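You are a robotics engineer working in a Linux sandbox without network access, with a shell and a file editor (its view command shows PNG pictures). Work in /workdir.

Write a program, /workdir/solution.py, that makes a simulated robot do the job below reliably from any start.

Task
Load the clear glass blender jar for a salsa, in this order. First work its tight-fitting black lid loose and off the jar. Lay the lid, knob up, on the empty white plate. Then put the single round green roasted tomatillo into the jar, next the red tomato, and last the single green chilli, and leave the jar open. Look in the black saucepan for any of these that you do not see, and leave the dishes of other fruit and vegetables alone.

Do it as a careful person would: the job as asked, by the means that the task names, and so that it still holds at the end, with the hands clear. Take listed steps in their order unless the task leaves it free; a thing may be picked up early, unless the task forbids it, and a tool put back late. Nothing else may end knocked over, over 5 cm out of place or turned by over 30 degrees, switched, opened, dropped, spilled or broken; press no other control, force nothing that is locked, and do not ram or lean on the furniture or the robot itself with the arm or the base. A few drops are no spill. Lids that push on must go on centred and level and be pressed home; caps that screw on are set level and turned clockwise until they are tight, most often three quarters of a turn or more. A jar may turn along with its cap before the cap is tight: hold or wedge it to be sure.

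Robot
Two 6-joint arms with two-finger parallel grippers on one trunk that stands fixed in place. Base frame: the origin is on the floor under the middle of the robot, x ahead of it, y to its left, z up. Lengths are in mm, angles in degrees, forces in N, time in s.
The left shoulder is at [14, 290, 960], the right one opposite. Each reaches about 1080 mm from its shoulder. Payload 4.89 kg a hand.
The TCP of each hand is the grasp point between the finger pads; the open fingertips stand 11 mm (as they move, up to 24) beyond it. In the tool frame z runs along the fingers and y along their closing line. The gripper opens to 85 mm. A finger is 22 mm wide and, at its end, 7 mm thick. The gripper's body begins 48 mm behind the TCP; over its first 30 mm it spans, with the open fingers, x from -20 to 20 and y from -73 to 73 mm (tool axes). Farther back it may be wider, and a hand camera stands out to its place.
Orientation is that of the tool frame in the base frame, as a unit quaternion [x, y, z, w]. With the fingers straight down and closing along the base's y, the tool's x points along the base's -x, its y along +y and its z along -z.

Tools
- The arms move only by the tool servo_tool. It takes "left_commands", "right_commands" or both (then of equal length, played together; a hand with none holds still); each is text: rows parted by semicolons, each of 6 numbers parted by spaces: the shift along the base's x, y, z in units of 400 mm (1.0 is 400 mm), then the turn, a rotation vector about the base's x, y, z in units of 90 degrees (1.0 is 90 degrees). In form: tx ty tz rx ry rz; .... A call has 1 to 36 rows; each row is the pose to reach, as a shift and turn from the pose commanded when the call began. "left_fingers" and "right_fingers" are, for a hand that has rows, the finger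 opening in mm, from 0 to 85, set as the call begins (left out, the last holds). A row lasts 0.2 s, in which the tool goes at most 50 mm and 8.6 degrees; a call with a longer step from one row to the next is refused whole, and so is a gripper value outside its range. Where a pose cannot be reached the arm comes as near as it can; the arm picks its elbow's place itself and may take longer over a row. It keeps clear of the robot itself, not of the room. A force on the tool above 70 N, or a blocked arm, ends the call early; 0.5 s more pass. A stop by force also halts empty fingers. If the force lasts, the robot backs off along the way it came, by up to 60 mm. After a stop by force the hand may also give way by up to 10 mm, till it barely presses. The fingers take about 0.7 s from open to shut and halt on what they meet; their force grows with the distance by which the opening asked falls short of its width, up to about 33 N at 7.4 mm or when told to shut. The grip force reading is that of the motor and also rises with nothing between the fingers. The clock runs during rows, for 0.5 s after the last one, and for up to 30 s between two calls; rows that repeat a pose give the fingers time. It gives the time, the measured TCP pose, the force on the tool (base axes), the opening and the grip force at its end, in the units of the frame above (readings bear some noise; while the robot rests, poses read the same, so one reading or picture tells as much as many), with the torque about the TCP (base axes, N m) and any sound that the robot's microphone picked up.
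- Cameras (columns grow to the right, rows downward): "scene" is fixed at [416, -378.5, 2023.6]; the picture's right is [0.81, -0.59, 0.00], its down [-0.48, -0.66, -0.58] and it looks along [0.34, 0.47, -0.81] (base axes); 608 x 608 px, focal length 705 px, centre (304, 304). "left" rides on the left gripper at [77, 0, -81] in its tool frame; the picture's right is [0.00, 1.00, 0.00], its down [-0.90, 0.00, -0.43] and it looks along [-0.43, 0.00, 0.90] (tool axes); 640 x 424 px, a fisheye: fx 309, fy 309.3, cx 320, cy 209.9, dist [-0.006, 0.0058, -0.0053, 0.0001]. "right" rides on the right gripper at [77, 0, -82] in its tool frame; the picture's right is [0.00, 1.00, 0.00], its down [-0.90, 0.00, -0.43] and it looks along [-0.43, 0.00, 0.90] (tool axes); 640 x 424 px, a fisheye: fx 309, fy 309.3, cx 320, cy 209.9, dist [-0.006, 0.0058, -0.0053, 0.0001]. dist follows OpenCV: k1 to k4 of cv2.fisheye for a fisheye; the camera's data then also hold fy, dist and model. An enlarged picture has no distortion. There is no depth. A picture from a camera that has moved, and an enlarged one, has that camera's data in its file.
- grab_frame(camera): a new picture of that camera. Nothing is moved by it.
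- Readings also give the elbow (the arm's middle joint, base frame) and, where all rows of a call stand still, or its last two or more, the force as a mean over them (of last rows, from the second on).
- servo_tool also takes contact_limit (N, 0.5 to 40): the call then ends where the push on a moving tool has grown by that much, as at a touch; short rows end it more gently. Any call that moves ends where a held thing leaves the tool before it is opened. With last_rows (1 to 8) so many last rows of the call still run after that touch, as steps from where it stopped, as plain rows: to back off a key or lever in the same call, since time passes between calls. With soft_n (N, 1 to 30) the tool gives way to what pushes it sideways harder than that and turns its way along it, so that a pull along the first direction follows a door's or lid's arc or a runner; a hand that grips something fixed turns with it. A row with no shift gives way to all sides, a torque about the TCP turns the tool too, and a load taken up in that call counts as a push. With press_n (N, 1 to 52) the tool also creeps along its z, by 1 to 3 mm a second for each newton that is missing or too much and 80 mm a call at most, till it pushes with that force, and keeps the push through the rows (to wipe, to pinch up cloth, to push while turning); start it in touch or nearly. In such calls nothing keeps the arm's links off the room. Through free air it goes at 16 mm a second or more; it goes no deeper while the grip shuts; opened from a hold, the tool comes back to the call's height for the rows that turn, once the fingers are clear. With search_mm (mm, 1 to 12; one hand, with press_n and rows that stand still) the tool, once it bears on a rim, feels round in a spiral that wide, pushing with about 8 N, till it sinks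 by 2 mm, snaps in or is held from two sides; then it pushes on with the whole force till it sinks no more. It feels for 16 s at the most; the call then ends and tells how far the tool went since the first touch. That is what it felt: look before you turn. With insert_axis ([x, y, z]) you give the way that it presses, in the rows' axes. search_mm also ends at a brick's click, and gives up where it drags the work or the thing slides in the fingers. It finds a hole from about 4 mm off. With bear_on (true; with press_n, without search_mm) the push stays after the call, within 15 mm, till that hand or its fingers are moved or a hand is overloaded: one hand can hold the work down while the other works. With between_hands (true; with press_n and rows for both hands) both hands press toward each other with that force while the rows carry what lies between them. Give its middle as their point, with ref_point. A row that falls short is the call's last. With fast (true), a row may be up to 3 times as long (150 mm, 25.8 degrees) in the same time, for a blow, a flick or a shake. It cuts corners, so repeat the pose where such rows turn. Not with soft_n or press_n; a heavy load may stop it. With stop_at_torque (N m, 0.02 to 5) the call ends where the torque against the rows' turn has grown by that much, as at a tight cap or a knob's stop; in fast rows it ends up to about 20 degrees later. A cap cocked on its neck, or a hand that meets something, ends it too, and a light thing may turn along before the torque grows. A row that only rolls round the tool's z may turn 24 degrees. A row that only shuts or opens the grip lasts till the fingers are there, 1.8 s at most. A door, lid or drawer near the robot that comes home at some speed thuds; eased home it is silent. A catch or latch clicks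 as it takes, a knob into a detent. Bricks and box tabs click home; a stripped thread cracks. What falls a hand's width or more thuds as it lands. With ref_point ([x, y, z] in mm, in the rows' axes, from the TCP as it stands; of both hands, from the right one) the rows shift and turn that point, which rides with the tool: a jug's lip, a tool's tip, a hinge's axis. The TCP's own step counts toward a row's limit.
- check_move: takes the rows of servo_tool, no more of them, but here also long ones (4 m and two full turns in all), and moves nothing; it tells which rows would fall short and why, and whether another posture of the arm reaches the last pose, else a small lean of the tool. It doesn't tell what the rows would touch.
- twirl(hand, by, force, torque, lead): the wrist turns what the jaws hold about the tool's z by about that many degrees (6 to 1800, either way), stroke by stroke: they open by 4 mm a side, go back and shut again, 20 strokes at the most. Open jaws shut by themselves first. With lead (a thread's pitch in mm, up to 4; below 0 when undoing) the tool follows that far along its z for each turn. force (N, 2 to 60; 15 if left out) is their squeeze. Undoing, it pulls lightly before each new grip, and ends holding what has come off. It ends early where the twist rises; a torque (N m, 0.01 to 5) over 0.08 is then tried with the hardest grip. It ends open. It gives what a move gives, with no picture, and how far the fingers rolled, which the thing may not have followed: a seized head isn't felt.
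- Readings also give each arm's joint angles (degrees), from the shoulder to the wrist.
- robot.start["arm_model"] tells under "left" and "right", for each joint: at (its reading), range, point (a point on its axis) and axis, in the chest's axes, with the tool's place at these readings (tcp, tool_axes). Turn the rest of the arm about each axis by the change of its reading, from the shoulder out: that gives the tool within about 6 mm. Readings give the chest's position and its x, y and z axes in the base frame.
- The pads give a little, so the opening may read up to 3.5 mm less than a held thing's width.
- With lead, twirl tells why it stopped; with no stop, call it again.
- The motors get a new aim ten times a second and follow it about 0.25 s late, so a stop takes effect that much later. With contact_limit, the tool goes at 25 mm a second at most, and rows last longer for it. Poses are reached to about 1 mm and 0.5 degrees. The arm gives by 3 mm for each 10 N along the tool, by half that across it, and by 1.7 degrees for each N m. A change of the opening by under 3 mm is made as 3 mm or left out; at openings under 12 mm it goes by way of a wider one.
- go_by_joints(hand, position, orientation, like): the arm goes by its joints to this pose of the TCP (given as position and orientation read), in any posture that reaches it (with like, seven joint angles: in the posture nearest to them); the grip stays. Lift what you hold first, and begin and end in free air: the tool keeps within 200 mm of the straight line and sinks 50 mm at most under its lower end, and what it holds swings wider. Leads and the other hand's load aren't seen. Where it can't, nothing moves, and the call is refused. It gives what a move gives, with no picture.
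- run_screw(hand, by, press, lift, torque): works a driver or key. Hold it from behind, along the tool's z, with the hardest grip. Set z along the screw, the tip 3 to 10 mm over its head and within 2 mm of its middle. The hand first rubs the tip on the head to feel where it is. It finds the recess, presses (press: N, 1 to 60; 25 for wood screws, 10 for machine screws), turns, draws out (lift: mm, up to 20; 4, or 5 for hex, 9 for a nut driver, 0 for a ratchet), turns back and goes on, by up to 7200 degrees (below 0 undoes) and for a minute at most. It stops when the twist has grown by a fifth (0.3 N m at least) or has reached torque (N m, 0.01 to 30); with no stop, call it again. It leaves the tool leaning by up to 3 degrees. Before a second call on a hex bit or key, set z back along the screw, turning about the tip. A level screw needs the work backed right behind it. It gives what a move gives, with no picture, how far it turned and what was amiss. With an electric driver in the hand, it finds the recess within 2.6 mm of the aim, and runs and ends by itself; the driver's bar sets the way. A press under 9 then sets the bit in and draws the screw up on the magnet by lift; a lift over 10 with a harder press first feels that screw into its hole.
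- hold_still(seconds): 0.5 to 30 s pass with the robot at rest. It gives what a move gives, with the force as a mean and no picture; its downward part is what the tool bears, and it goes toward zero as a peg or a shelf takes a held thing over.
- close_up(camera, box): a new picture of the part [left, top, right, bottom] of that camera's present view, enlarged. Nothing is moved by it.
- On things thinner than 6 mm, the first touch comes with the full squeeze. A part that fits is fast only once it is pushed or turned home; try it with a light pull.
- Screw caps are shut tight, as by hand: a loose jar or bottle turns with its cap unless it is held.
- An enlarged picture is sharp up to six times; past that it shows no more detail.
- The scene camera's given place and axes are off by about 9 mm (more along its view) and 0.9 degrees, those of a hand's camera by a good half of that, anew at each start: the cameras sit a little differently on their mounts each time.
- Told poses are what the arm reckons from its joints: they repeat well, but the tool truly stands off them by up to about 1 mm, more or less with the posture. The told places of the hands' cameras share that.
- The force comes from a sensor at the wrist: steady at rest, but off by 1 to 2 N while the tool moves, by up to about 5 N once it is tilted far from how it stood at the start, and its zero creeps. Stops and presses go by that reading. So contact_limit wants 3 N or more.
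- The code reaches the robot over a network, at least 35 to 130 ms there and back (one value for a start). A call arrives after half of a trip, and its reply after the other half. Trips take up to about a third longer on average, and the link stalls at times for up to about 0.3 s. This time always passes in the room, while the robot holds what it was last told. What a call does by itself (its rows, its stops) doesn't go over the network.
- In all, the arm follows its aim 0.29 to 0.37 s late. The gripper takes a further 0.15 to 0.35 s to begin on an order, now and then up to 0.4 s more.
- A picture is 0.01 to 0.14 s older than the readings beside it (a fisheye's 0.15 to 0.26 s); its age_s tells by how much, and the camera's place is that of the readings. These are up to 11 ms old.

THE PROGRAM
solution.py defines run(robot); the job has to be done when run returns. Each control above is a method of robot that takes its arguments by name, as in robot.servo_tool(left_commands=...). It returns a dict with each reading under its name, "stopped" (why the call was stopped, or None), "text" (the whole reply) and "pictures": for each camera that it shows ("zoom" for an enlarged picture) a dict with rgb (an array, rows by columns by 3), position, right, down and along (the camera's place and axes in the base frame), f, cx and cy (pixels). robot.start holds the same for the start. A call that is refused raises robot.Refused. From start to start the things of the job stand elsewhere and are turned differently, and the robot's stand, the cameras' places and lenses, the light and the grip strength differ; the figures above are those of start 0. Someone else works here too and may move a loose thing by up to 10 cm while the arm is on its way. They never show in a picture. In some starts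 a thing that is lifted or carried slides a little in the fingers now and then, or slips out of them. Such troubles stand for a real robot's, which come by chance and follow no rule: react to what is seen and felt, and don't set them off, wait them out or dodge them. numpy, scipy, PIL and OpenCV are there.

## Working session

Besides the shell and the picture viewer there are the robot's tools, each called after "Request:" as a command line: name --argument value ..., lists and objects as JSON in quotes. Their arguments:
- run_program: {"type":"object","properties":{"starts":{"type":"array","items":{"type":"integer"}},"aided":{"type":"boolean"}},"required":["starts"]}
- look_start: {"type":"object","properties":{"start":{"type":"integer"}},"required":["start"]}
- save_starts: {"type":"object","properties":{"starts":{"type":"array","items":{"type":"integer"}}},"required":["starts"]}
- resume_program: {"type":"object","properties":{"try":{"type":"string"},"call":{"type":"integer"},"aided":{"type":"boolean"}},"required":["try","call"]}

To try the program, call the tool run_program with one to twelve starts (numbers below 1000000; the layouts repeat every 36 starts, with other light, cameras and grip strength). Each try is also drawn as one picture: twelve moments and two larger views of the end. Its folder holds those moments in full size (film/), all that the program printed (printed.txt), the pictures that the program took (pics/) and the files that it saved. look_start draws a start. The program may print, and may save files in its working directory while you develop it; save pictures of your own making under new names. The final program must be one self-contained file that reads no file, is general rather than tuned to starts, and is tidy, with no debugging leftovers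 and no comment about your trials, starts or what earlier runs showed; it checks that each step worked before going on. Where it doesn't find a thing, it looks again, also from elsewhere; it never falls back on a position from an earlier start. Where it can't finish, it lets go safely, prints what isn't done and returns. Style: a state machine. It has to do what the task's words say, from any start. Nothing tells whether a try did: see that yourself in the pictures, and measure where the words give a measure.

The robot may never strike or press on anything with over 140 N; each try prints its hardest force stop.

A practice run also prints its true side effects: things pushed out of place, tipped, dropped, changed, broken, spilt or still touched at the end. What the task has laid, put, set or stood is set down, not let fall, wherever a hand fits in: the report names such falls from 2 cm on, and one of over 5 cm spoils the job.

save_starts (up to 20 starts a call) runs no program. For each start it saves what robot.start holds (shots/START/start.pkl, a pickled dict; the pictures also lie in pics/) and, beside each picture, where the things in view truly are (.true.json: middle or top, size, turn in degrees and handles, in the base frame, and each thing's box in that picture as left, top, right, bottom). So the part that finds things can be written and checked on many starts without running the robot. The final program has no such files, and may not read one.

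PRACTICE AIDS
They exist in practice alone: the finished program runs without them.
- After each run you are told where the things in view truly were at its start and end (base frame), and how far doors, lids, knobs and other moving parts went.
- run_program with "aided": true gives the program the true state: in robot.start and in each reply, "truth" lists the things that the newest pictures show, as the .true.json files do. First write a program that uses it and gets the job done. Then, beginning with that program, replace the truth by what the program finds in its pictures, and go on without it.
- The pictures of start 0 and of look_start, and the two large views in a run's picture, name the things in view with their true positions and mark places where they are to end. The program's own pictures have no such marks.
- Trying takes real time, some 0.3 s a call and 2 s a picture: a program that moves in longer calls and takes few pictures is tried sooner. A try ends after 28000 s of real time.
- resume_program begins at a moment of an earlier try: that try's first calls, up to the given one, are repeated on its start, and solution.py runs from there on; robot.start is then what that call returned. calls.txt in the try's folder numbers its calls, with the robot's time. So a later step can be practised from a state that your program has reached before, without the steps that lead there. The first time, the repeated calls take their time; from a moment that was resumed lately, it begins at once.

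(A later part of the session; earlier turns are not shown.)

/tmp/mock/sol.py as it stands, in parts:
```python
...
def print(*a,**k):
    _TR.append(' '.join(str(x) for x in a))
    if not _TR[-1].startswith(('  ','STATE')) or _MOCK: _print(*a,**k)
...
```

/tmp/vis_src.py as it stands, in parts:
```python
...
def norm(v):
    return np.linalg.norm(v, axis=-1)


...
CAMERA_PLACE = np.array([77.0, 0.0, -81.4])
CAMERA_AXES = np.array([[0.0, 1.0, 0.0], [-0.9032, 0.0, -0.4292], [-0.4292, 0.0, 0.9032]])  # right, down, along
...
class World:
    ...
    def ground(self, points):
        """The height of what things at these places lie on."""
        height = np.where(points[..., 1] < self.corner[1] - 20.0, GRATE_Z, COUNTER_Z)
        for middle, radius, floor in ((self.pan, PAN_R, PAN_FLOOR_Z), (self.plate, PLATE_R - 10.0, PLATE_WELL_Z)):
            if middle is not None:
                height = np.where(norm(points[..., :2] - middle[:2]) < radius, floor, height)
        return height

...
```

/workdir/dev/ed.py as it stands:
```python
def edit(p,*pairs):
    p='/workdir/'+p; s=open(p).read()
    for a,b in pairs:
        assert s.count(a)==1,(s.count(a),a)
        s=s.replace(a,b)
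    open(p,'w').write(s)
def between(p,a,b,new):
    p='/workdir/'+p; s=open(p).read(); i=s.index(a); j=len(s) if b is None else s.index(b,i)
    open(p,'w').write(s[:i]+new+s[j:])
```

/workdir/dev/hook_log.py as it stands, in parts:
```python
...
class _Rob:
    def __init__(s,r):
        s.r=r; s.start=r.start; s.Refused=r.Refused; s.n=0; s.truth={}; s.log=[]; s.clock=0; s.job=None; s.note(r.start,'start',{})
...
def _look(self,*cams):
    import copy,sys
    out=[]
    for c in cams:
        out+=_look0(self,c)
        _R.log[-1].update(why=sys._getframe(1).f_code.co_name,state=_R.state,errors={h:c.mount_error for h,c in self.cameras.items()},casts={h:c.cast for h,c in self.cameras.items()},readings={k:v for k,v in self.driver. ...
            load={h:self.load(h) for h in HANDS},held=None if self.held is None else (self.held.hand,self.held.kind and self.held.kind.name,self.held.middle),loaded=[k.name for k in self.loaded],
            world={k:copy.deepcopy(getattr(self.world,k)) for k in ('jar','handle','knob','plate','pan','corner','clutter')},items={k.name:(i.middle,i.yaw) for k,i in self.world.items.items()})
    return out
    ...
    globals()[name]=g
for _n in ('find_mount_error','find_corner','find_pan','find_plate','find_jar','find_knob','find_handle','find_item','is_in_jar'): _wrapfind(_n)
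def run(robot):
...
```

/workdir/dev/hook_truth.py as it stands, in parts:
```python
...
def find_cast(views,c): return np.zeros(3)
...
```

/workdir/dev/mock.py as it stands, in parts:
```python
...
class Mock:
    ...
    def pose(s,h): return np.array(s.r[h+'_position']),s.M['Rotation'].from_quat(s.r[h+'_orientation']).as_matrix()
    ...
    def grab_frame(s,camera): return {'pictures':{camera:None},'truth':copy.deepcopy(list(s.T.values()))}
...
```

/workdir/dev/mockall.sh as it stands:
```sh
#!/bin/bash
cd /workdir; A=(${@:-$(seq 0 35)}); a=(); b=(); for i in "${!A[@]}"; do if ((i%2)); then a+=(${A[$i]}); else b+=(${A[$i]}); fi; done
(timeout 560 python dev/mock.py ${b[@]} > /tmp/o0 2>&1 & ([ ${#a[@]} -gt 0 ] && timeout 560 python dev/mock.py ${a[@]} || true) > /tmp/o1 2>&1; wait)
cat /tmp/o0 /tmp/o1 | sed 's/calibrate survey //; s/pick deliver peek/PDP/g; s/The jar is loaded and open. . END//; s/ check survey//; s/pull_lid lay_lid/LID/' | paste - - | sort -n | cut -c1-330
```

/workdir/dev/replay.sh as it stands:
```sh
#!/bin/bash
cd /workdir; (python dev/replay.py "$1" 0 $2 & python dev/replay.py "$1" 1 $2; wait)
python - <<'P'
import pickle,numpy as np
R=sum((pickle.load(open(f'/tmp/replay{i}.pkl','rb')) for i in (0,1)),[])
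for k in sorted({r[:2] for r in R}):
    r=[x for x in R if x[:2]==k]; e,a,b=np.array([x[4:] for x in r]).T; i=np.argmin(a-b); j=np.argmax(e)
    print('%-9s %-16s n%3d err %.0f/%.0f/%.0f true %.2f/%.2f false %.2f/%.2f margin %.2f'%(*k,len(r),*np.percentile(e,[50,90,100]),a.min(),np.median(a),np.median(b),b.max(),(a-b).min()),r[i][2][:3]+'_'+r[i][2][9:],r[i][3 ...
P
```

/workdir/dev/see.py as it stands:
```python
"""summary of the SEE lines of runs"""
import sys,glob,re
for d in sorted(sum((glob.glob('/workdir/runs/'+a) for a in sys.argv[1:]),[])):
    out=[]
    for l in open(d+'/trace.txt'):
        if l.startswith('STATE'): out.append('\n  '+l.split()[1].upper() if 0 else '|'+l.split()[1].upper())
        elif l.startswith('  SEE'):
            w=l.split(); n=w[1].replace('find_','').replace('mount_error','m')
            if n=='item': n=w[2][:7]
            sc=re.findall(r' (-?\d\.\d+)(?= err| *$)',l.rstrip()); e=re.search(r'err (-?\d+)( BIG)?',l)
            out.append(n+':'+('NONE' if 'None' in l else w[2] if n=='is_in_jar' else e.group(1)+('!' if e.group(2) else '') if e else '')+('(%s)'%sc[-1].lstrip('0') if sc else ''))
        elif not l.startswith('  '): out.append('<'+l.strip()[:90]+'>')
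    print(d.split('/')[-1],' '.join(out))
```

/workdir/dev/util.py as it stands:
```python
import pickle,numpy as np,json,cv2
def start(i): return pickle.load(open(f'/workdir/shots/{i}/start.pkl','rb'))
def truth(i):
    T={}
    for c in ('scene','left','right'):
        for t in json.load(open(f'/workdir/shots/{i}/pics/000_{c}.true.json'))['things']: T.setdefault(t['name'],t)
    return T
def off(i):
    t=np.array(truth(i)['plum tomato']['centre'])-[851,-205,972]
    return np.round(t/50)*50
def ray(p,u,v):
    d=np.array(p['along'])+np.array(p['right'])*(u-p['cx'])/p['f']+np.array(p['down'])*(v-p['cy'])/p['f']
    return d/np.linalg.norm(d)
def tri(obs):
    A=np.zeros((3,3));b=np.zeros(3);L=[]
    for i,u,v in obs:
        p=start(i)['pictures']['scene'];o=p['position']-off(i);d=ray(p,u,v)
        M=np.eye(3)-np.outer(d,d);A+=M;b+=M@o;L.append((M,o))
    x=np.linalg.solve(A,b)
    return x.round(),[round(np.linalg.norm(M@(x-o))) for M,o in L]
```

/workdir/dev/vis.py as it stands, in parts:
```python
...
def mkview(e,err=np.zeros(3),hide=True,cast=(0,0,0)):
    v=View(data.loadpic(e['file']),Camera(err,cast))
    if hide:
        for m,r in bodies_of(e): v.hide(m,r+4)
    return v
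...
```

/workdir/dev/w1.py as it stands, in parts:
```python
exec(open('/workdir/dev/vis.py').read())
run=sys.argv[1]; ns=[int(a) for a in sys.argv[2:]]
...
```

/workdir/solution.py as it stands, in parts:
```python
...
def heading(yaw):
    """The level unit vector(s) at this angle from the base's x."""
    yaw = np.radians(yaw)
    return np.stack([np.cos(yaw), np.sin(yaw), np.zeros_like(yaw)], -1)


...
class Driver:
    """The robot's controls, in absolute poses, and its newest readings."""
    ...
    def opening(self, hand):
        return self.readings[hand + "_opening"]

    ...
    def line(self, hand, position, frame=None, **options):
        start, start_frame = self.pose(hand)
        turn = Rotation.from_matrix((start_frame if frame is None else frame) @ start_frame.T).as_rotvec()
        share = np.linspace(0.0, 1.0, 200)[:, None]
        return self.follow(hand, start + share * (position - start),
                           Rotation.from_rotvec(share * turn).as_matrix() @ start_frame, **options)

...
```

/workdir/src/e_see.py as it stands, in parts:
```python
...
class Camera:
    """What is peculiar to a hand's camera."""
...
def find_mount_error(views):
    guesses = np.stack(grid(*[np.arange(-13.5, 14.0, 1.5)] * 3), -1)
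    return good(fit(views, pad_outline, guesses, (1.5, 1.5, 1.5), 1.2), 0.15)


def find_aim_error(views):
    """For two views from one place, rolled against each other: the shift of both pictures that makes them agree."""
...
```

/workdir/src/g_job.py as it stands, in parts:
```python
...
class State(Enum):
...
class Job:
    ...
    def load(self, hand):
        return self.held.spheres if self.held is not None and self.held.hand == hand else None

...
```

```bash
cd /workdir && cat dev/hook_truth.py; cat dev/mock.py | cut -c1-260
```

```text
# ======================= DEV: truth instead of vision (mock only) =======================
def _c(n): return np.array(_R.truth[n]['centre'],float) if n in _R.truth else None
def _jar():
    t=_R.truth['blender jar']; h=np.array(t['handles'][0],float); return at_height(h-106.7*heading(t['yaw']),COUNTER_Z),t['yaw']
_OFF=[]
def _off():
    if not _OFF: _OFF.append(np.round((_c('plum tomato')-[851,-205,972])/50)*50)
    return _OFF[0]
class View:
    def __init__(s,*a): pass
    def hide(s,*a): pass
def find_mount_error(views): return np.zeros(3)
def find_cast(views,c): return np.zeros(3)
def find_corner(views): return np.array([648,-35,900.])+_off()
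def find_pan(views,world,near=None): return np.array([850.5,-241,947.])+_off()
def find_plate(views,world,near=None): return at_height(_c('enamel plate'),COUNTER_Z)
def find_knob(views,world,near=None): return np.array(_R.truth['blender lid']['handles'][0],float)
def find_jar(views,world,near=None): return _jar()[0]
def find_handle(views,world,near=None): return _jar()[1]
def find_item(kind,views,world,near=None):
    return Item(kind,_c(_N[kind]),_R.truth[_N[kind]]['yaw']) if _N[kind] in _R.truth and not is_in_jar(kind,0,0) else None
def is_in_jar(kind,views,world): return norm((_c(_N[kind])-_jar()[0])[:2])<60
def find_clutter(views,world):
    p=_R.start['pictures']['scene']; im=p['rgb'].astype(float)+4
    r,g,b=im[...,0],im[...,1],im[...,2]
    m=((r>1.9*g)&(g>1.25*b)&(r>70)).astype(int)
    X,Y=np.meshgrid(np.arange(1060,1150,4.)+_off()[0],np.arange(-100,600,4.)); sc=0
    for z in np.linspace(920,1170,12):
        for dx,dy in ((0,0),(20,0),(-20,0),(0,20),(0,-20)):
            d=np.stack([X+dx,Y+dy,X*0+z],-1)-p['position']; zz=d@p['along']
            uv=np.stack([p['cx']+p['f']*(d@p['right'])/zz,p['cy']+p['f']*(d@p['down'])/zz],-1).round().astype(int)
            ok=(uv>=0).all(-1)&(uv<608).all(-1); uv=uv.clip(0,607)
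            sc=sc+m[uv[...,1],uv[...,0]]*ok
    w=sc>=sc.max()-1; ob=np.array([X[w].mean(),Y[w].mean()])
    if sc.max()<5: ob=np.array([1100,400])+_off()[:2]
    return [(ob,45,1200),(ob+[65,-150],42,1200),(ob+[110,-200],40,1200),(ob+[60,130],35,1200),(ob+[20,230],50,1200)]
import sys,copy,io,contextlib,os,time; sys.path.insert(0,'/workdir/dev')
import util, numpy as np, glob
src=''.join(open(f).read() for f in sorted(glob.glob('/workdir/src/[a-g]_*.py')))+open('/workdir/dev/hook_log.py').read()+open('/workdir/dev/hook_truth.py').read()
src+='''
_MOCK=True
'''
os.makedirs('/tmp/mock',exist_ok=True); open('/tmp/mock/sol.py','w').write(src)
class Mock:
    class Refused(Exception): pass
    def __init__(s,i,M):
        s.M=M; s.start=util.start(i); s.T=copy.deepcopy(util.truth(i)); s.start['truth']=copy.deepcopy(list(s.T.values()))
        s.r={k:v for k,v in s.start.items() if k not in('pictures','truth')}; s.att={}; s.lidon=True; s.clock=0
    def pose(s,h): return np.array(s.r[h+'_position']),s.M['Rotation'].from_quat(s.r[h+'_orientation']).as_matrix()
    def reply(s):
        s.r['clock']=s.clock; return {**copy.deepcopy(s.r),'truth':copy.deepcopy(list(s.T.values()))}
    def grab_frame(s,camera): return {'pictures':{camera:None},'truth':copy.deepcopy(list(s.T.values()))}
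    def hold_still(s,seconds): return s.reply()
    def servo_tool(s,**kw):
        M=s.M; Rot=M['Rotation']; h='left' if 'left_commands' in kw else 'right'
        rows=np.array([[float(v) for v in r.split()] for r in kw[h+'_commands'].split(';')]); assert len(rows)<=36
        p,R=s.pose(h); P=np.vstack([p,p+rows[:,:3]*400]); Q=np.concatenate([[R],Rot.from_rotvec(rows[:,3:]*90,degrees=True).as_matrix()@R])
        assert np.linalg.norm(np.diff(P,axis=0),axis=1).max()<=50, np.linalg.norm(np.diff(P,axis=0),axis=1)
        assert M['turn_between'](Q[1:],Q[:-1]).max()<=8.6, M['turn_between'](Q[1:],Q[:-1])
        q=M['joints_for'](h,P,Q); assert np.isfinite(q).all() and (np.abs(q[:,5])<175).all(), q
        s.clock+=0.2*len(rows)+0.8+(np.linalg.norm(P[-1]-p)/25 if 'contact_limit' in kw else 0)
        f=kw.get(h+'_fingers')
        if f is not None:
            w=None; name=None
            J=s.T['blender jar']; ax=np.array(J['handles'][0])-106.7*M['heading'](J['yaw'])
            for n,wd,c in (('blender lid',39.5,s.T['blender lid']['handles'][0]),('blender jar',16,J['handles'][0]),('roasted tomatillo',36,None),('plum tomato',46.5,None),('jalapeno chilli',26,None)):
                c=s.T[n]['centre'] if c is None else c
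                if np.linalg.norm(p-c)<25: w,name=wd,n
            if w is None and abs(np.linalg.norm((p-ax)[:2])-70)<7 and 1110<p[2]<1146: w,name=6,'blender jar'
            if w is not None and f<w: s.r[h+'_opening']=w; s.r[h+'_grip_force']=min(25,3*(w-f)); s.att[h]=name
            else:
                s.r[h+'_opening']=f; s.r[h+'_grip_force']=0; n=s.att.pop(h,None)
                if n and 'blender' not in n and s.T[n]['centre'][2]>1050: s.T[n]['centre'][2]=940
        P1,Q1=P[-1].copy(),Q[-1]
        if 'contact_limit' in kw and h in s.att and P1[2]<990: P1[2]+=6
        D=Q1@R.T; names=[s.att[h]] if h in s.att else []
        if names==['blender lid'] and s.lidon:
            if len(s.att)==2 and P1[2]>p[2]+10: s.lidon=False
            else: names.append('blender jar')
        for n in names:
            t=s.T[n]; t['centre']=list(P1+D@(np.array(t['centre'])-p)); t['yaw']=M['bearing'](D@M['heading'](t['yaw']))
            if 'handles' in t: t['handles']=[list(P1+D@(np.array(t['handles'][0])-p))]
        s.r[h+'_position']=[round(float(v),1) for v in P1]; s.r[h+'_orientation']=list(Rot.from_matrix(Q1).as_quat())
        q=M['joints_for'](h,P1,Q1); s.r[h+'_joint angles']=[q[0],q[1],0,*q[2:]]
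        return s.reply()
os.chdir('/tmp/mock')
for i in ([int(a) for a in sys.argv[1:]] or range(36)):
    M={'__name__':'__main__'}; exec(compile(src,'/tmp/mock/sol.py','exec'),M); m=Mock(i,M); b=io.StringIO()
    with contextlib.redirect_stdout(b): M['run'](m)
    o=b.getvalue(); open(f'/tmp/mock/{i}.txt','w').write(o)
    L=o.splitlines()
    print(i,' '.join(l.split()[1] for l in L if l.startswith('STATE'))[:260]); print('    ',*[l for l in L if not l.startswith(('STATE','  #'))][-6:],sep=' / ',flush=True)
```

```bash
cd /workdir && python - <<'E'
exec(open('dev/ed.py').read())
edit('dev/hook_truth.py',("""    def __init__(s,*a): pass
""","""    def __init__(s,p,c): s.place=p[0]+p[1]@CAMERA_PLACE; s.axes=CAMERA_AXES@p[1].T
"""),("def find_cast(","def find_aim_error(views): return np.zeros(2)\ndef find_cast("))
edit('dev/mock.py',("{camera:None}","{camera:s.pose(camera)}"))
edit('dev/hook_log.py',("casts={h:c.cast for h,c in self.cameras.items()},","casts={h:c.cast for h,c in self.cameras.items()},aims={h:c.aim_error for h,c in self.cameras.items()},"),
("('find_mount_error','find_corner'","('find_mount_error','find_aim_error','find_corner'"))
edit('dev/vis.py',("Camera(err,cast))","Camera(err,e.get('aims',{}).get(e['cam'],(0,0)),cast))"))
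edit('dev/see.py',(".replace('mount_error','m')",".replace('mount_error','m').replace('aim_error','a')"))
E
cat > dev/hook_cal.py <<'E'

def _stop(self): return State.DONE
Job.choose=_stop
E
dev/mockall.sh 0 1 2 3; ./build.sh log cal
```

```text
0 turn_jar turn_jar LID turn_back turn_back PDP pick deliver set_down PDP PDP	     /  clock 281 calls 152 cpu 8 troubles 0
1 LID PDP PDP PDP	     /  clock 184 calls 101 cpu 16 troubles 0
2 turn_jar LID turn_back PDP PDP PDP	     /  clock 209 calls 119 cpu 15 troubles 0
3 slide_jar pick set_down slide_jar LID PDP PDP PDP	     /  clock 264 calls 135 cpu 9 troubles 0
1974 solution.py
```

Request:
run_program --starts '[70,72,64,69,67,94]' --aided true

```text
start 70: the program ran to its end; ended at 35 s after 22 calls; force stops 0; side effects: none; picture: runs/027_start70/film.png
truly, at the start (base frame, mm): blender jar middle [909.0, 74.0, 1017.0], turned 7.0 degrees; blender lid middle [885.0, 72.0, 1150.0], turned 7.0 degrees; enamel plate middle [809.0, 434.0, 911.0], turned 173.0 degrees; roasted tomatillo middle [939.0, -285.0, 964.0], turned -93.0 degrees; plum tomato middle [901.0, -205.0, 972.0], turned -95.0 degrees; jalapeno chilli middle [1082.0, 232.0, 911.0], turned 152.0 degrees
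truly, at the end (base frame, mm): blender jar middle [909.0, 74.0, 1017.0], turned 7.0 degrees; blender lid middle [885.0, 72.0, 1150.0], turned 7.0 degrees; enamel plate middle [809.0, 434.0, 911.0], turned 173.0 degrees; roasted tomatillo middle [939.0, -285.0, 964.0], turned -93.0 degrees; plum tomato middle [901.0, -205.0, 972.0], turned -95.0 degrees; jalapeno chilli middle [1082.0, 232.0, 911.0], turned 152.0 degrees
Not done: the lid is not on the plate; the tomatillo is not in the jar; the tomato is not in the jar; the chilli is not in the jar.
END clock 34 calls 22 cpu 11 troubles 0

start 72: the program ran to its end; ended at 34 s after 22 calls; force stops 0; side effects: none; picture: runs/027_start72/film.png
truly, at the start (base frame, mm): blender jar middle [1046.0, 93.0, 1017.0], turned -13.0 degrees; blender lid middle [1022.0, 99.0, 1150.0], turned -13.0 degrees; enamel plate middle [849.0, 638.0, 911.0], turned 47.0 degrees; roasted tomatillo middle [939.0, -285.0, 964.0], turned -93.0 degrees; plum tomato middle [901.0, -205.0, 972.0], turned -95.0 degrees; jalapeno chilli middle [936.0, 270.0, 911.0], turned -8.0 degrees
truly, at the end (base frame, mm): blender jar middle [1046.0, 93.0, 1017.0], turned -13.0 degrees; blender lid middle [1022.0, 99.0, 1150.0], turned -13.0 degrees; enamel plate middle [849.0, 638.0, 911.0], turned 47.0 degrees; roasted tomatillo middle [939.0, -285.0, 964.0], turned -93.0 degrees; plum tomato middle [901.0, -205.0, 972.0], turned -95.0 degrees; jalapeno chilli middle [936.0, 270.0, 911.0], turned -8.0 degrees
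Not done: the lid is not on the plate; the tomatillo is not in the jar; the tomato is not in the jar; the chilli is not in the jar.
END clock 34 calls 22 cpu 10 troubles 0

start 64: the program ran to its end; ended at 35 s after 22 calls; force stops 0; side effects: none; picture: runs/027_start64/film.png
truly, at the start (base frame, mm): blender jar middle [881.0, -34.0, 1017.0], turned 54.0 degrees; blender lid middle [867.0, -53.0, 1150.0], turned 54.0 degrees; enamel plate middle [697.0, 401.0, 911.0], turned -166.0 degrees; roasted tomatillo middle [839.0, -435.0, 964.0], turned -93.0 degrees; plum tomato middle [800.0, -355.0, 972.0], turned -95.0 degrees; jalapeno chilli middle [961.0, 202.0, 911.0], turned 141.0 degrees
truly, at the end (base frame, mm): blender jar middle [881.0, -34.0, 1017.0], turned 54.0 degrees; blender lid middle [867.0, -53.0, 1150.0], turned 54.0 degrees; enamel plate middle [697.0, 401.0, 911.0], turned -166.0 degrees; roasted tomatillo middle [839.0, -435.0, 964.0], turned -93.0 degrees; plum tomato middle [800.0, -355.0, 972.0], turned -95.0 degrees; jalapeno chilli middle [961.0, 202.0, 911.0], turned 141.0 degrees
Not done: the lid is not on the plate; the tomatillo is not in the jar; the tomato is not in the jar; the chilli is not in the jar.
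END clock 34 calls 22 cpu 11 troubles 0

start 69: the program ran to its end; ended at 33 s after 22 calls; force stops 0; side effects: none; picture: runs/027_start69/film.png
truly, at the start (base frame, mm): blender jar middle [855.0, 74.0, 1017.0], turned 142.0 degrees; blender lid middle [874.0, 59.0, 1150.0], turned 142.0 degrees; enamel plate middle [856.0, 715.0, 911.0], turned -31.0 degrees; roasted tomatillo middle [939.0, -284.0, 964.0], turned -93.0 degrees; plum tomato middle [901.0, -205.0, 972.0], turned -95.0 degrees; jalapeno chilli middle [1000.0, 293.0, 911.0], turned -18.0 degrees
truly, at the end (base frame, mm): blender jar middle [855.0, 74.0, 1017.0], turned 142.0 degrees; blender lid middle [874.0, 59.0, 1150.0], turned 142.0 degrees; enamel plate middle [856.0, 715.0, 911.0], turned -31.0 degrees; roasted tomatillo middle [939.0, -284.0, 964.0], turned -93.0 degrees; plum tomato middle [901.0, -205.0, 972.0], turned -95.0 degrees; jalapeno chilli middle [1000.0, 293.0, 911.0], turned -18.0 degrees
truly, parts that move: hood fan switch slides from 0 (shut) to 35 (open) mm: 0 at the start, 0 to 0 on the way, 0 at the end
Not done: the lid is not on the plate; the tomatillo is not in the jar; the tomato is not in the jar; the chilli is not in the jar.
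END clock 33 calls 22 cpu 11 troubles 0

start 67: the program ran to its end; ended at 34 s after 22 calls; force stops 0; side effects: none; picture: runs/027_start67/film.png
truly, at the start (base frame, mm): blender jar middle [883.0, 79.0, 1017.0], turned 161.0 degrees; blender lid middle [906.0, 72.0, 1150.0], turned 161.0 degrees; enamel plate middle [819.0, 494.0, 911.0], turned -74.0 degrees; roasted tomatillo middle [889.0, -285.0, 964.0], turned -93.0 degrees; plum tomato middle [851.0, -205.0, 972.0], turned -95.0 degrees; jalapeno chilli middle [913.0, 260.0, 911.0], turned 26.0 degrees
truly, at the end (base frame, mm): blender jar middle [883.0, 79.0, 1017.0], turned 161.0 degrees; blender lid middle [906.0, 72.0, 1150.0], turned 161.0 degrees; enamel plate middle [819.0, 494.0, 911.0], turned -74.0 degrees; roasted tomatillo middle [889.0, -285.0, 964.0], turned -93.0 degrees; plum tomato middle [851.0, -205.0, 972.0], turned -95.0 degrees; jalapeno chilli middle [913.0, 260.0, 911.0], turned 26.0 degrees; saucepan middle [903.0, -308.0, 1005.0], turned -52.0 degrees
Not done: the lid is not on the plate; the tomatillo is not in the jar; the tomato is not in the jar; the chilli is not in the jar.
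END clock 34 calls 22 cpu 11 troubles 0

start 94: the program ran to its end; ended at 34 s after 22 calls; force stops 0; side effects: none; picture: runs/027_start94/film.png
truly, at the start (base frame, mm): blender jar middle [735.0, 207.0, 1017.0], turned -172.0 degrees; blender lid middle [759.0, 211.0, 1150.0], turned -172.0 degrees; enamel plate middle [769.0, 502.0, 911.0], turned -175.0 degrees; roasted tomatillo middle [889.0, -285.0, 964.0], turned -93.0 degrees; plum tomato middle [851.0, -205.0, 972.0], turned -95.0 degrees; jalapeno chilli middle [1002.0, 163.0, 911.0], turned 173.0 degrees
truly, at the end (base frame, mm): blender jar middle [735.0, 207.0, 1017.0], turned -172.0 degrees; blender lid middle [759.0, 211.0, 1150.0], turned -172.0 degrees; enamel plate middle [769.0, 502.0, 911.0], turned -175.0 degrees; roasted tomatillo middle [889.0, -285.0, 964.0], turned -93.0 degrees; plum tomato middle [851.0, -205.0, 972.0], turned -95.0 degrees; jalapeno chilli middle [1002.0, 163.0, 911.0], turned 173.0 degrees; saucepan middle [903.0, -308.0, 1005.0], turned -52.0 degrees
Not done: the lid is not on the plate; the tomatillo is not in the jar; the tomato is not in the jar; the chilli is not in the jar.
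END clock 34 calls 22 cpu 11 troubles 0
```

```bash
cd /workdir && for s in 70 72 64 69 67 94; do echo "== $s"; grep -E "mount|aim" runs/027_start$s/trace.txt | awk '{$1="";$2="";printf "%s;", $0}'; echo; python dev/see.py "026_start$s" | grep -o "SURVEY[^|]*" | head -1;  python dev/see.py "027_start$s" | grep -o "SURVEY[^|<]*" | head -1; done
```

```text
== 70
  [-0.3 2.2 0.7] 0.7;  [-2. -1.5] 0.92;  [-1. 1.7 0.8] 0.7;  [ 0.2 2. -1.7] 0.73;  [-1.5 -3.5] 0.89;  [-0.4 0.8 -1.6] 0.74;
SURVEY pan:8(.71) plate:6(.64) knob:8(.61) handle:-2(.44) chilli:3(.6) tomato:12(.56) tomatil:9(.58) 
SURVEY pan:3(.75) plate:2(.71) knob:2(.68) handle:-2(.49) chilli:4(.6) tomato:5(.57) tomatil:3(.54) 
== 72
  [ 3.8 -1. 0.3] 0.67;  [-1. -2.] 0.93;  [ 3.5 -1.8 0.4] 0.67;  [1.3 2.1 3.1] 0.7;  [-1.5 -2.5] 0.85;  [0.8 1.3 3.1] 0.71;
SURVEY pan:4(.67) plate:3(.55) knob:13!(.54) handle:-1(.41) chilli:21!(.6) tomato:6(.58) tomatil:3(.52) 
SURVEY pan:1(.73) plate:2(.7) knob:6(.67) handle:-1(.46) chilli:13(.61) tomato:3(.57) tomatil:2(.5) 
== 64
  [ -2.9 1.3 -13.2] 0.8;  [ 0.5 -1. ] 0.91;  [ -2.7 0.9 -13.1] 0.8;  [-2.5 -1.8 -5.4] 0.75;  [-2.5 -2.5] 0.88;  [-3.6 -2.7 -5.2] 0.77;
SURVEY pan:4(.7) plate:2(.55) knob:6(.56) handle:-2(.25) chilli:17!(.66) tomato:7(.61) tomatil:7(.53) 
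SURVEY pan:1(.73) plate:1(.76) knob:2(.71) handle:0(.39) chilli:8(.64) tomato:3(.59) tomatil:3(.55) 
== 69
  [ 3.8 -2.3 -3.4] 0.74;  [-2.5 -1.5] 0.89;  [ 2.7 -2.9 -3.4] 0.74;  [-5. 3.2 8.8] 0.7;  [1. 0.5] 0.87;  [-4.7 3.4 8.9] 0.7;
SURVEY pan:3(.71) plate:2(.73) knob:4(.57) handle:1(.74) chilli:15!(.53) tomato:4(.57) tomatil:6(.44) 
SURVEY pan:1(.73) plate:2(.78) knob:1(.67) handle:1(.81) chilli:8(.52) tomato:2(.56) tomatil:4(.49) 
== 67
  [ 1.3 -4.9 6.8] 0.79;  [-1. 0.5] 0.93;  [ 1. -4.8 6.8] 0.78;  [-2. -1.4 2.7] 0.78;  [-1. 2.] 0.91;  [-2.3 -0.8 2.6] 0.78;
SURVEY pan:5(.69) plate:4(.7) knob:5(.57) handle:2(.69) chilli:6(.67) tomato:4(.58) tomatil:8(.55) 
SURVEY pan:2(.7) plate:3(.79) knob:1(.61) handle:1(.76) chilli:6(.67) tomato:2(.59) tomatil:4(.54) 
== 94
  [ 0.6 0.6 -12.4] 0.72;  [ 1.5 -0.5] 0.91;  [ 1.2 0.5 -12.3] 0.73;  [-0.8 2.2 -1.5] 0.81;  [-2. 2.] 0.85;  [-1.6 2.8 -1.7] 0.82;
SURVEY pan:4(.72) plate:4(.6) knob:2(.71) handle:-0(.57) chilli:15!(.66) tomato:3(.62) tomatil:6(.49) 
SURVEY pan:1(.76) plate:1(.65) knob:0(.78) handle:-1(.62) chilli:6(.66) tomato:1(.63) tomatil:1(.55) 
```

```bash
cd /workdir && python - <<'E'
exec(open('dev/ed.py').read())
edit('src/e_see.py',("np.arange(-13.5, 14.0, 1.5)","np.arange(-18.0, 18.1, 1.5)"))
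edit('dev/mock.py',
("""        s.r[h+'_position']=[round""","""        s.trouble(h,P1)
        s.r[h+'_position']=[round"""),
("""    def hold_still(s""","""    def free(s,c,r,skip):
        M=s.M; w=M['_R'].job.world; o=M['_off'](); ax=M['_jar']()[0]
        ok=c[0]>648+o[0]+r*0.7 and c[1]>-35+o[1]+r*0.7 and c[0]<1230+o[0]-r
        for m,rr in [(s.T['enamel plate']['centre'],106),(s.T['jalapeno chilli']['centre'],30 if skip!='chilli' else -99),(ax,52 if skip!='jar' else -99)]+[(p[0],p[1]) for p in w.clutter]:
            ok&=np.linalg.norm(np.subtract(m[:2],c[:2]))>r+rr
        return ok
    def trouble(s,h,P1):
        M=s.M; rng=s.rng
        if MODE=='jar' and not s.done and not s.lidon and 'blender jar' not in s.att.values() and M['_R'].state=='lay_lid':
            s.done=True; ax=M['_jar']()[0]
            for _ in range(200):
                d=rng.uniform(50,100)*M['heading'](rng.uniform(0,360))
                if s.free(ax+d,60,'jar'): break
            else: return
            t=s.T['blender jar']; t['centre']=list(t['centre']+d); t['handles']=[list(t['handles'][0]+d)]; s.note='jar %s>%s'%(ax[:2].astype(int),(ax+d)[:2].astype(int))
        n=s.att.get(h)
        if MODE=='slip' and not s.done and n==s.victim and M['_R'].state=='deliver':
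            s.done=True; t=s.T[n]; a=np.array(s.T0[n]['centre']); b=M['_jar']()[0]; w=M['_R'].job.world
            for _ in range(200):
                c=a+rng.uniform(0,0.8)*(b-a)+rng.normal(0,45,3); r=np.linalg.norm((c-w.pan)[:2])
                if s.free(c,22,'chilli' if 'chilli' in n else '') or c[1]<w.corner[1]-45 and c[0]>w.corner[0]+60 and not 72<r<135: break
            c[2]=w.ground(c)+{'j':11,'p':25,'r':17}[n[0]]; t['centre']=list(c); t['yaw']=rng.uniform(-180,180); s.att.pop(h); s.r[h+'_grip_force']=0
            s.note='%s %s jar %s pan %s'%(n.split()[1],c.astype(int),b[:2].astype(int),w.pan[:2].astype(int))
    def hold_still(s"""),
("s.lidon=True; s.clock=0","s.lidon=True; s.clock=0\n        s.rng=np.random.default_rng(seed); s.done=False; s.note=''; s.T0=copy.deepcopy(s.T); s.victim=s.rng.choice(['roasted tomatillo','plum tomato','jalapeno chilli'])"),
("def __init__(s,i,M):","def __init__(s,i,M,seed=0):"),
("m=Mock(i,M)","m=Mock(i%36,M,i)"),
("class Mock:","MODE=os.environ.get('MODE')\nclass Mock:"),
("    print(i,' '.join","    if MODE:\n        bad=[l for l in L if l.startswith(('Could','Not done','While','Trace')) and 'left the fingers' not in l or 'Error' in l]\n        print(i,m.note,'|',*sorted(set(bad)),L[-1][4:],flush=True); continue\n    print(i,' '.join"))
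E
cat > dev/mc.sh <<'E'
#!/bin/bash
# mc.sh mode first last
cd /workdir; export MODE=$1
(python dev/mock.py $(seq $2 2 $3) > /tmp/mc0 2>&1 & python dev/mock.py $(seq $(($2+1)) 2 $3) > /tmp/mc1 2>&1; wait)
cat /tmp/mc0 /tmp/mc1 | sort -n > /tmp/mc_$1.txt; wc -l < /tmp/mc_$1.txt; grep -v "| clock" /tmp/mc_$1.txt | cut -c1-330
E
chmod +x dev/mc.sh; time dev/mc.sh jar 0 71
```

```text
72
30 jar [782 118]>[842 157] | Could not pick an ingredient up: the left hand cannot reach it. Not done: the chilli is not in the jar. clock 339 calls 211 cpu 15 troubles 13
35 jar [983 103]>[1050   74] | Could not put it into the jar: the right hand cannot reach it. clock 375 calls 182 cpu 10 troubles 1
36 jar [1021   98]>[1076   55] | Could not turn the jar back: the left hand cannot reach it. Not done: the jar is not turned back. clock 408 calls 221 cpu 10 troubles 4
39 jar [914 201]>[965 259] | Could not put it into the jar: the right hand cannot reach it. clock 325 calls 166 cpu 12 troubles 1
54 jar [803  37]>[870  74] | Could not pick an ingredient up: there is no clear way for the left hand. clock 207 calls 113 cpu 17 troubles 1
55 jar [725   2]>[743  94] | Could not pick an ingredient up: the left hand cannot reach it. Not done: the chilli is not in the jar. clock 333 calls 209 cpu 35 troubles 13
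58 jar [759 210]>[763 304] | Could not pick an ingredient up: the left hand cannot reach it. Not done: the chilli is not in the jar. clock 363 calls 223 cpu 45 troubles 13
63 jar [797  97]>[820 168] | Could not pick an ingredient up: there is no clear way for the left hand. clock 300 calls 164 cpu 29 troubles 1
66 jar [782 118]>[858 155] | Could not pick an ingredient up: the left hand cannot reach it. Not done: the chilli is not in the jar. clock 340 calls 211 cpu 15 troubles 13
real	9m22.506s
user	17m42.396s
sys	0m12.654s
```

```bash
cd /workdir && time timeout 570 dev/mc.sh slip 0 59
```

```text
real	9m30.004s
user	0m0.004s
sys	0m0.003s
```

```bash
cd /workdir && pkill -f dev/mock.py; cat /tmp/mc0 /tmp/mc1 | sort -n > /tmp/mc_slip.txt; wc -l /tmp/mc_slip.txt; grep -v "| clock" /tmp/mc_slip.txt | cut -c1-330
```

```text
58 /tmp/mc_slip.txt
3 chilli [1073  152  911] jar [914 201] pan [ 900 -241] | Could not pick an ingredient up: the left hand cannot reach it. Not done: the chilli is not in the jar. clock 399 calls 231 cpu 14 troubles 13
18 chilli [912  43 911] jar [803  37] pan [ 800 -291] | Could not pick an ingredient up: the left hand cannot reach it. Not done: the chilli is not in the jar. clock 331 calls 199 cpu 26 troubles 13
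23 tomatillo [ 853 -247  964] jar [825  38] pan [ 850 -291] | Could not look round: did not find the tomato. Not done: the tomatillo is not in the jar; the tomato is not in the jar; the chilli is not in the jar. clock 673 calls 305 cpu 35 troubles 13
28 tomato [ 837 -165  925] jar [867 -53] pan [ 800 -391] | Could not pick an ingredient up: the left hand cannot reach it. Not done: the tomato is not in the jar; the chilli is not in the jar. clock 335 calls 202 cpu 35 troubles 13
29 chilli [907 -33 911] jar [796 -57] pan [ 850 -341] | Could not pick an ingredient up: the left hand cannot reach it. Not done: the chilli is not in the jar. clock 320 calls 196 cpu 27 troubles 13
30 tomatillo [ 913 -221  964] jar [782 118] pan [ 900 -241] | Could not pick an ingredient up: the left hand cannot reach it. Not done: the tomatillo is not in the jar; the tomato is not in the jar; the chilli is not in the jar. clock 286 calls 186 cpu 49 troubles 13
34 tomatillo [1016  -14  917] jar [883  72] pan [ 900 -241] | Could not pick an ingredient up: the left hand cannot reach it. Not done: the tomatillo is not in the jar; the tomato is not in the jar; the chilli is not in the jar. clock 301 calls 187 cpu 15 troubles 13
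39 chilli [1021  145  911] jar [914 201] pan [ 900 -241] | Could not pick an ingredient up: the left hand cannot reach it. Not done: the chilli is not in the jar. clock 399 calls 231 cpu 14 troubles 13
```

```bash
cd /workdir && sed -n '/STATE turn_back/,/STATE pick/p' runs/026_start68/trace.txt | cut -c1-200; cat src/[a-f]_*.py > solution.py; cat >> solution.py <<'E'

def run(robot):
    class R:
        start=robot.start; Refused=robot.Refused
        def servo_tool(s,**k):
            r=robot.servo_tool(**k); s.r=r; return r
    rr=R(); d=Driver(rr); h='left'
    def rep(tag):
        T={t['name']:t for t in robot.grab_frame(camera='right')['truth']}
        t=T['blender jar']; print(tag,np.round(d.pose(h)[0]),np.round(t['centre']),'yaw %.0f tilt %.1f'%(t['yaw'],t['tilt']),d.readings[h+'_wrist_force'],d.readings[h+'_wrist_torque'],d.opening(h),d.readings['stopped'] or '')
    rep('start'); p,F=d.pose(h); print(np.round(F,2))
    for a in (0,90,180,270):
        for s in (0.5,1,0.5,0):
            d.line(h,p+s*70*heading(a),step=6.); rep('%d %.1f'%(a,s))
E
```

```text
STATE turn_back t=98
  #50 102.8 r rows13 {'right_fingers': 85.0} [500.6, -450.0, 1339.9] F [-0.9, -1.5, -0.6] op 85.1 0.1  
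  #51 107.3 l rows13 {'left_fingers': 36.0} [769.4, 204.1, 1189.0] F [-0.3, 0.2, -0.6] op 35.9 0.1  
  #52 grab_frame left
  #53 grab_frame right
  SEE find_jar  [763.  131.9 900. ]  0.57 err 1
  #54 111.1 l rows4 {'contact_limit': 6.0} [768.8, 201.7, 1133.2] F [-0.5, 0.3, 0.2] op 35.9 0.1  
  #55 112.7 l rows1 {'left_fingers': 0.0} [769.1, 201.6, 1133.3] F [-0.4, -1.8, -0.5] op 4.4 27.1   | jar [762, 110, 1018] y-79 t0
  #56 117.8 l rows22  [693.8, 125.8, 1133.1] F [-1.3, 0.6, -0.4] op 4.1 27.4   | jar [785, 133, 1018] y20 t0
  #57 119.4 l rows1 {'left_fingers': 36.0} [693.8, 125.8, 1133.1] F [-0.2, 0.9, -0.1] op 35.9 0.0  
  #58 120.9 l rows4  [690.7, 126.0, 1188.9] F [-0.1, 0.6, -1.0] op 35.9 0.0  
  #59 grab_frame left
  #60 grab_frame right
  SEE find_jar  [762.9 124.3 900. ]  0.63 err 2
STATE pick t=121
```

Request:
resume_program --try "026_start68" --call 55 --aided true

```text
start 68: the program ran to its end; ended at 151 s after 33 calls; force stops 0; side effects: blender jar was pushed out of place; blender jar is still touched; picture: runs/028_start68/film.png
truly, at the start (base frame, mm): blender jar middle [784.0, 143.0, 1017.0], turned 25.0 degrees; blender lid middle [762.0, 133.0, 1150.0], turned 25.0 degrees; enamel plate middle [850.0, 639.0, 911.0], turned 132.0 degrees; roasted tomatillo middle [889.0, -335.0, 964.0], turned -93.0 degrees; plum tomato middle [851.0, -255.0, 972.0], turned -95.0 degrees; jalapeno chilli middle [944.0, 340.0, 911.0], turned -10.0 degrees
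truly, at the end (base frame, mm): blender jar middle [739.0, 106.0, 1025.0], turned -81.0 degrees; blender lid middle [849.0, 639.0, 927.0], turned -34.0 degrees; enamel plate middle [850.0, 639.0, 911.0], turned 132.0 degrees; roasted tomatillo middle [889.0, -335.0, 964.0], turned -93.0 degrees; plum tomato middle [851.0, -255.0, 972.0], turned -95.0 degrees; jalapeno chilli middle [944.0, 340.0, 911.0], turned -10.0 degrees; blender rotor middle [715.0, 129.0, 939.0], turned to 0.0 degrees (shut 0.0, open 360.0); lid middle [1110.0, 353.0, 1168.0], turned 180.0 degrees; pot drawer middle [854.0, 142.0, 750.0], slid to 0.0 (shut 0.0, open 350.0); water bottle middle [1110.0, 353.0, 1040.0], turned 180.0 degrees; lid middle [1165.0, 208.0, 1089.0], turned -70.0 degrees; herb jar middle [1165.0, 208.0, 1004.0], turned -70.0 degrees
truly, parts that move: blender rotor turns from 0 (shut) to 360 (open) degrees: -0 at the start, -0 to -0 on the way, 0 at the end; pot drawer slides from 0 (shut) to 350 (open) mm: 0 at the start, 0 to 0 on the way, 0 at the end; oven knob turns from 0 (shut) to 240 (open) degrees: 0 at the start, 0 to 0 on the way, 0 at the end; oven light button slides from 0 (shut) to 4 (open) mm: -0 at the start, -0 to -0 on the way, -0 at the end; pan drawer slides from 0 (shut) to 350 (open) mm: 0 at the start, 0 to 0 on the way, 0 at the end
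start [ 769.  201. 1133.] [ 762.  110. 1018.] yaw -79 tilt 0.0 [-0.4, -1.8, -0.5] [-0.15, 0.05, 0.01] 4.4 
[[-1.    0.08 -0.01]
 [ 0.08  0.99 -0.1 ]
 [-0.   -0.1  -0.99]]
0 0.5 [ 804.  202. 1134.] [ 780.  111. 1023.] yaw -80 tilt 9.0 [-2.2, -0.2, 1.9] [-0.11, 0.05, -0.08] 4.4 
0 1.0 [ 839.  201. 1131.] [ 801.  112. 1025.] yaw -82 tilt 18.0 [-2.4, -1.1, -1.0] [-0.17, 0.11, -0.04] 4.1 
0 0.5 [ 805.  202. 1135.] [ 782.  112. 1023.] yaw -80 tilt 9.0 [-0.2, -0.1, -0.5] [-0.03, -0.13, -0.02] 4.1 
0 0.0 [ 770.  202. 1133.] [ 763.  112. 1018.] yaw -79 tilt 0.0 [1.4, 3.0, 1.2] [-0.05, -0.32, 0.13] 4.1 
90 0.5 [ 769.  235. 1132.] [ 761.  142. 1019.] yaw -80 tilt 1.0 [-0.2, -2.9, -0.6] [-0.11, -0.16, 0.03] 4.1 
90 1.0 [ 770.  272. 1132.] [ 762.  180. 1017.] yaw -79 tilt 0.0 [0.1, -2.2, -0.7] [-0.05, -0.11, 0.05] 4.1 
90 0.5 [ 769.  237. 1135.] [ 761.  149. 1018.] yaw -80 tilt 1.0 [0.9, 5.1, 1.4] [0.22, 0.08, -0.03] 4.1 
90 0.0 [ 770.  202. 1134.] [ 762.  112. 1018.] yaw -80 tilt 1.0 [-0.5, 4.9, 3.0] [0.05, -0.05, -0.02] 4.1 
180 0.5 [ 736.  200. 1133.] [ 730.  109. 1018.] yaw -79 tilt 1.0 [3.6, 0.6, 1.6] [-0.09, -0.26, 0.21] 4.1 
180 1.0 [ 700.  202. 1135.] [ 701.  108. 1022.] yaw -79 tilt 5.0 [4.4, 1.8, 5.1] [-0.24, -0.46, 0.26] 4.1 
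180 0.5 [ 731.  201. 1133.] [ 716.  108. 1020.] yaw -80 tilt 4.0 [-4.5, 0.7, 4.6] [-0.3, 0.37, -0.24] 4.1 
180 0.0 [ 769.  201. 1133.] [ 738.  108. 1025.] yaw -81 tilt 13.0 [-3.1, -0.4, 6.7] [-0.47, 0.47, -0.13] 4.1 
270 0.5 [ 770.  171. 1141.] [ 738.   93. 1022.] yaw -82 tilt 14.0 [-0.2, 11.0, 20.1] [0.81, 0.37, -0.23] 5.2 
270 1.0 [ 771.  133. 1142.] [ 740.   72. 1019.] yaw -81 tilt 21.0 [5.0, 11.5, 35.3] [0.93, 0.17, -0.2] 13.3 
270 0.5 [ 770.  167. 1132.] [ 740.   89. 1022.] yaw -81 tilt 15.0 [4.1, 13.4, 31.9] [0.91, -0.34, -0.03] 6.3 
270 0.0 [ 768.  196. 1124.] [ 739.  106. 1025.] yaw -81 tilt 13.0 [0.9, 2.4, 14.8] [-0.31, -0.41, 0.05] 4.8
```

```bash
cd /workdir && time timeout 570 dev/replay.sh '0[12][690]_*' in 2>&1 | tail; python - <<'P'
import pickle,numpy as np
R=sum((pickle.load(open(f'/tmp/replay{i}.pkl','rb')) for i in (0,1)),[])
for k in sorted({r[1] for r in R}):
    a=np.sort([r[5] for r in R if r[1]==k]); print(k,len(a),np.round(a[:5],2),np.round(a[-8:],2))
P
```

```text
knob      measure_knob1    n 46 err 1/3/5 true 0.51/0.75 false 0.29/0.36 margin 0.16 018_42 032_l | worst 018_36 030_l
knob      survey0          n 13 err 4/5/5 true 0.54/0.62 false 0.50/0.57 margin 0.04 019_66 183_r | worst 019_41 083_r
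knob      survey1          n 16 err 3/5/6 true 0.54/0.65 false 0.46/0.57 margin 0.10 019_66 019_r | worst 018_42 019_r
pan       survey           n 29 err 3/5/6 true 0.67/0.74 false 0.53/0.59 margin 0.10 019_43 137_r | worst 018_38 019_r
plate     measure          n 22 err 3/7/12 true 0.39/0.58 false 0.30/0.43 margin 0.09 019_66 059_r | worst 018_40 055_r
plate     survey           n 29 err 4/6/11 true 0.53/0.63 false 0.32/0.40 margin 0.20 019_44 019_r | worst 018_40 017_r
tomatillo measure_item     n 20 err 1/3/3 true 0.48/0.52 false 0.00/0.00 margin 0.48 019_66 087_r | worst 018_46 059_r
tomatillo survey           n 18 err 4/6/8 true 0.49/0.57 false 0.00/0.52 margin 0.12 019_48 019_r | worst 018_38 019_r
tomato    measure_item     n  9 err 2/3/3 true 0.57/0.65 false 0.00/0.00 margin 0.57 019_45 084_r | worst 019_66 110_r
tomato    survey           n 19 err 4/7/10 true 0.57/0.64 false 0.33/0.56 margin 0.02 019_44 019_r | worst 018_39 018_r
measure 22 [0.39 0.42 0.49 0.5  0.5 ] [0.61 0.61 0.61 0.62 0.65 0.68 0.68 0.71]
measure_handle1 10 [0.33 0.34 0.39 0.39 0.4 ] [0.39 0.39 0.4  0.41 0.5  0.59 0.59 0.66]
measure_handle2 8 [0.37 0.39 0.44 0.48 0.51] [0.37 0.39 0.44 0.48 0.51 0.53 0.55 0.55]
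measure_item 43 [0.48 0.49 0.49 0.5  0.5 ] [0.73 0.73 0.74 0.75 0.76 0.76 0.76 0.77]
measure_jar1 31 [0.33 0.34 0.34 0.34 0.35] [0.51 0.53 0.53 0.54 0.62 0.62 0.63 0.67]
measure_jar2 31 [0.33 0.33 0.34 0.35 0.36] [0.56 0.56 0.58 0.6  0.61 0.63 0.63 0.69]
measure_knob0 16 [0.55 0.6  0.6  0.61 0.63] [0.65 0.65 0.66 0.67 0.68 0.69 0.69 0.72]
measure_knob1 46 [0.51 0.52 0.56 0.57 0.58] [0.78 0.78 0.78 0.78 0.79 0.79 0.81 0.81]
peek11 34 [0.3  0.35 0.36 0.37 0.41] [0.65 0.66 0.67 0.68 0.68 0.7  0.7  0.71]
survey 144 [0.49 0.52 0.53 0.53 0.53] [0.8  0.81 0.81 0.82 0.83 0.83 0.84 0.88]
survey0 13 [0.54 0.57 0.58 0.58 0.61] [0.61 0.62 0.62 0.68 0.68 0.72 0.73 0.74]
survey1 16 [0.54 0.56 0.57 0.61 0.63] [0.65 0.67 0.69 0.7  0.71 0.72 0.73 0.81]
survey4 13 [0.31 0.33 0.34 0.34 0.35] [0.35 0.41 0.42 0.49 0.58 0.59 0.59 0.6 ]
real	0m1.130s
user	0m1.710s
sys	0m0.213s
```

```bash
cd /workdir && rm /tmp/replay?.pkl; cat dev/data.py | head -30; python dev/replay.py '0[12][690]_*' 0 in 2>&1 | tail -5
```

```text
"""dataset of looks from logged runs"""
import pickle,glob,json,cv2,numpy as np,os
def loadpic(f):
    p=json.load(open(f[:-4]+'.json'));p={k:(np.array(v) if isinstance(v,list) else v) for k,v in p.items()}
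    p['rgb']=cv2.imread(f)[:,:,::-1].copy();return p
def looks(run):
    L=pickle.load(open(f'/workdir/runs/{run}/log.pkl','rb'))
    F=sorted(f for f in glob.glob(f'/workdir/runs/{run}/pics/*.png') if not os.path.basename(f).startswith('000'))
    G=[e for e in L if e['name'] in('grab_frame','close_up')]
    assert len(F)==len(G),(run,len(F),len(G))
    for e,f in zip(G,F): e['file']=f; e['run']=run; e['cam']=e['kw']['camera']
    return G
def runs(pat): return sorted(os.path.basename(d) for d in glob.glob(f'/workdir/runs/{pat}') if os.path.exists(d+'/log.pkl'))
Traceback (most recent call last):
  File "/workdir/dev/replay.py", line 22, in <module>
    w=World(jar=j,handle=hy,knob=true_knob(e),corner=o+[648,-35,900],pan=o+[850.5,-241,947],plate=at_height(T(e,'enamel plate'),900),clutter=e['world']['clutter'])
                                                                                                                                             ~~~~~~~~~~^^^^^^^^^^^
KeyError: 'clutter'
```

```bash
cd /workdir && python - <<'E'
exec(open('dev/ed.py').read())
edit('dev/data.py',("for d in glob.glob(f'/workdir/runs/{pat}')","for p in pat.split(',') for d in glob.glob(f'/workdir/runs/{p}')"))
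E
time timeout 570 dev/replay.sh '018*,019*,020*,026*' in,chilli,tomato,tomatillo 2>&1 | tail -15; python - <<'P'
import pickle,numpy as np
R=sum((pickle.load(open(f'/tmp/replay{i}.pkl','rb')) for i in (0,1)),[])
for k in sorted({r[1] for r in R if r[0]=='in'}):
    a=np.sort([r[5] for r in R if r[1]==k]); print(k,len(a),np.round(a[:5],2),np.round(a[-8:],2))
for n in ('chilli','tomato','tomatillo'):
    print(n,'false in survey',np.round(np.sort([r[6] for r in R if r[0]==n and r[1]=='survey']),2))
P
```

```text
chilli    measure_item     n 52 err 8/10/16 true 0.53/0.72 false 0.00/0.47 margin 0.22 020_58 035_l | worst 018_47 039_l
chilli    survey           n 48 err 7/15/999 true 0.00/0.65 false 0.00/0.58 margin 0.00 020_52 157_r | worst 020_52 157_r
in        chilli0          n 74 err 0/0/0 true 0.00/0.00 false 0.00/1.00 margin 0.00 018_36 147_l | worst 018_36 147_l
in        chilli1          n 31 err 0/0/0 true 0.86/1.00 false 1.00/1.00 margin 0.00 019_41 142_r | worst 019_41 142_r
in        tomatillo1       n105 err 0/0/0 true 0.50/1.00 false 1.00/1.00 margin 0.00 018_36 147_l | worst 018_36 147_l
in        tomato0          n 40 err 0/0/0 true 0.00/0.00 false 0.00/0.00 margin 0.00 018_36 147_l | worst 018_36 147_l
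in        tomato1          n 65 err 0/0/0 true 1.00/1.00 false 1.00/1.00 margin 0.00 019_41 119_l | worst 019_41 119_l
tomatillo measure_item     n 57 err 1/2/4 true 0.47/0.56 false 0.00/0.00 margin 0.47 020_52 082_r | worst 020_55 086_r
tomatillo survey           n 44 err 4/7/9 true 0.43/0.51 false 0.00/0.42 margin 0.14 019_48 019_r | worst 026_70 019_r
tomato    measure_item     n 42 err 2/3/4 true 0.57/0.65 false 0.00/0.00 margin 0.57 019_45 084_r | worst 026_65 078_r
tomato    survey           n 45 err 4/7/12 true 0.51/0.58 false 0.26/0.38 margin 0.17 019_44 019_r | worst 026_70 019_r
chilli0 74 [0. 0. 0. 0. 0.] [0. 0. 0. 0. 0. 0. 0. 1.]
chilli1 31 [0.86 0.86 0.93 0.93 0.93] [1. 1. 1. 1. 1. 1. 1. 1.]
tomatillo1 105 [0.5  0.57 0.64 0.64 0.71] [1. 1. 1. 1. 1. 1. 1. 1.]
tomato0 40 [0. 0. 0. 0. 0.] [0. 0. 0. 0. 0. 0. 0. 0.]
tomato1 65 [1. 1. 1. 1. 1.] [1. 1. 1. 1. 1. 1. 1. 1.]
chilli false in survey [0.   0.   0.   0.   0.   0.   0.   0.   0.   0.   0.   0.   0.   0.
 0.   0.   0.   0.   0.   0.   0.   0.   0.   0.   0.   0.   0.   0.
 0.   0.   0.   0.   0.   0.   0.   0.   0.   0.   0.   0.   0.   0.
 0.   0.   0.44 0.44 0.48 0.58]
tomato false in survey [0.   0.   0.   0.   0.   0.   0.   0.   0.   0.   0.1  0.12 0.23 0.25
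 0.25 0.25 0.26 0.26 0.26 0.26 0.26 0.26 0.26 0.26 0.27 0.27 0.27 0.27
 0.27 0.27 0.27 0.27 0.28 0.28 0.28 0.28 0.28 0.29 0.29 0.3  0.3  0.32
 0.35 0.35 0.38]
tomatillo false in survey [0.   0.   0.   0.   0.   0.   0.   0.   0.   0.   0.   0.   0.   0.
 0.   0.   0.   0.   0.   0.   0.   0.   0.   0.   0.   0.   0.   0.
 0.   0.   0.   0.   0.13 0.2  0.21 0.26 0.27 0.29 0.29 0.3  0.32 0.32
 0.4  0.42]
real	0m41.471s
user	1m16.887s
sys	0m2.677s
```

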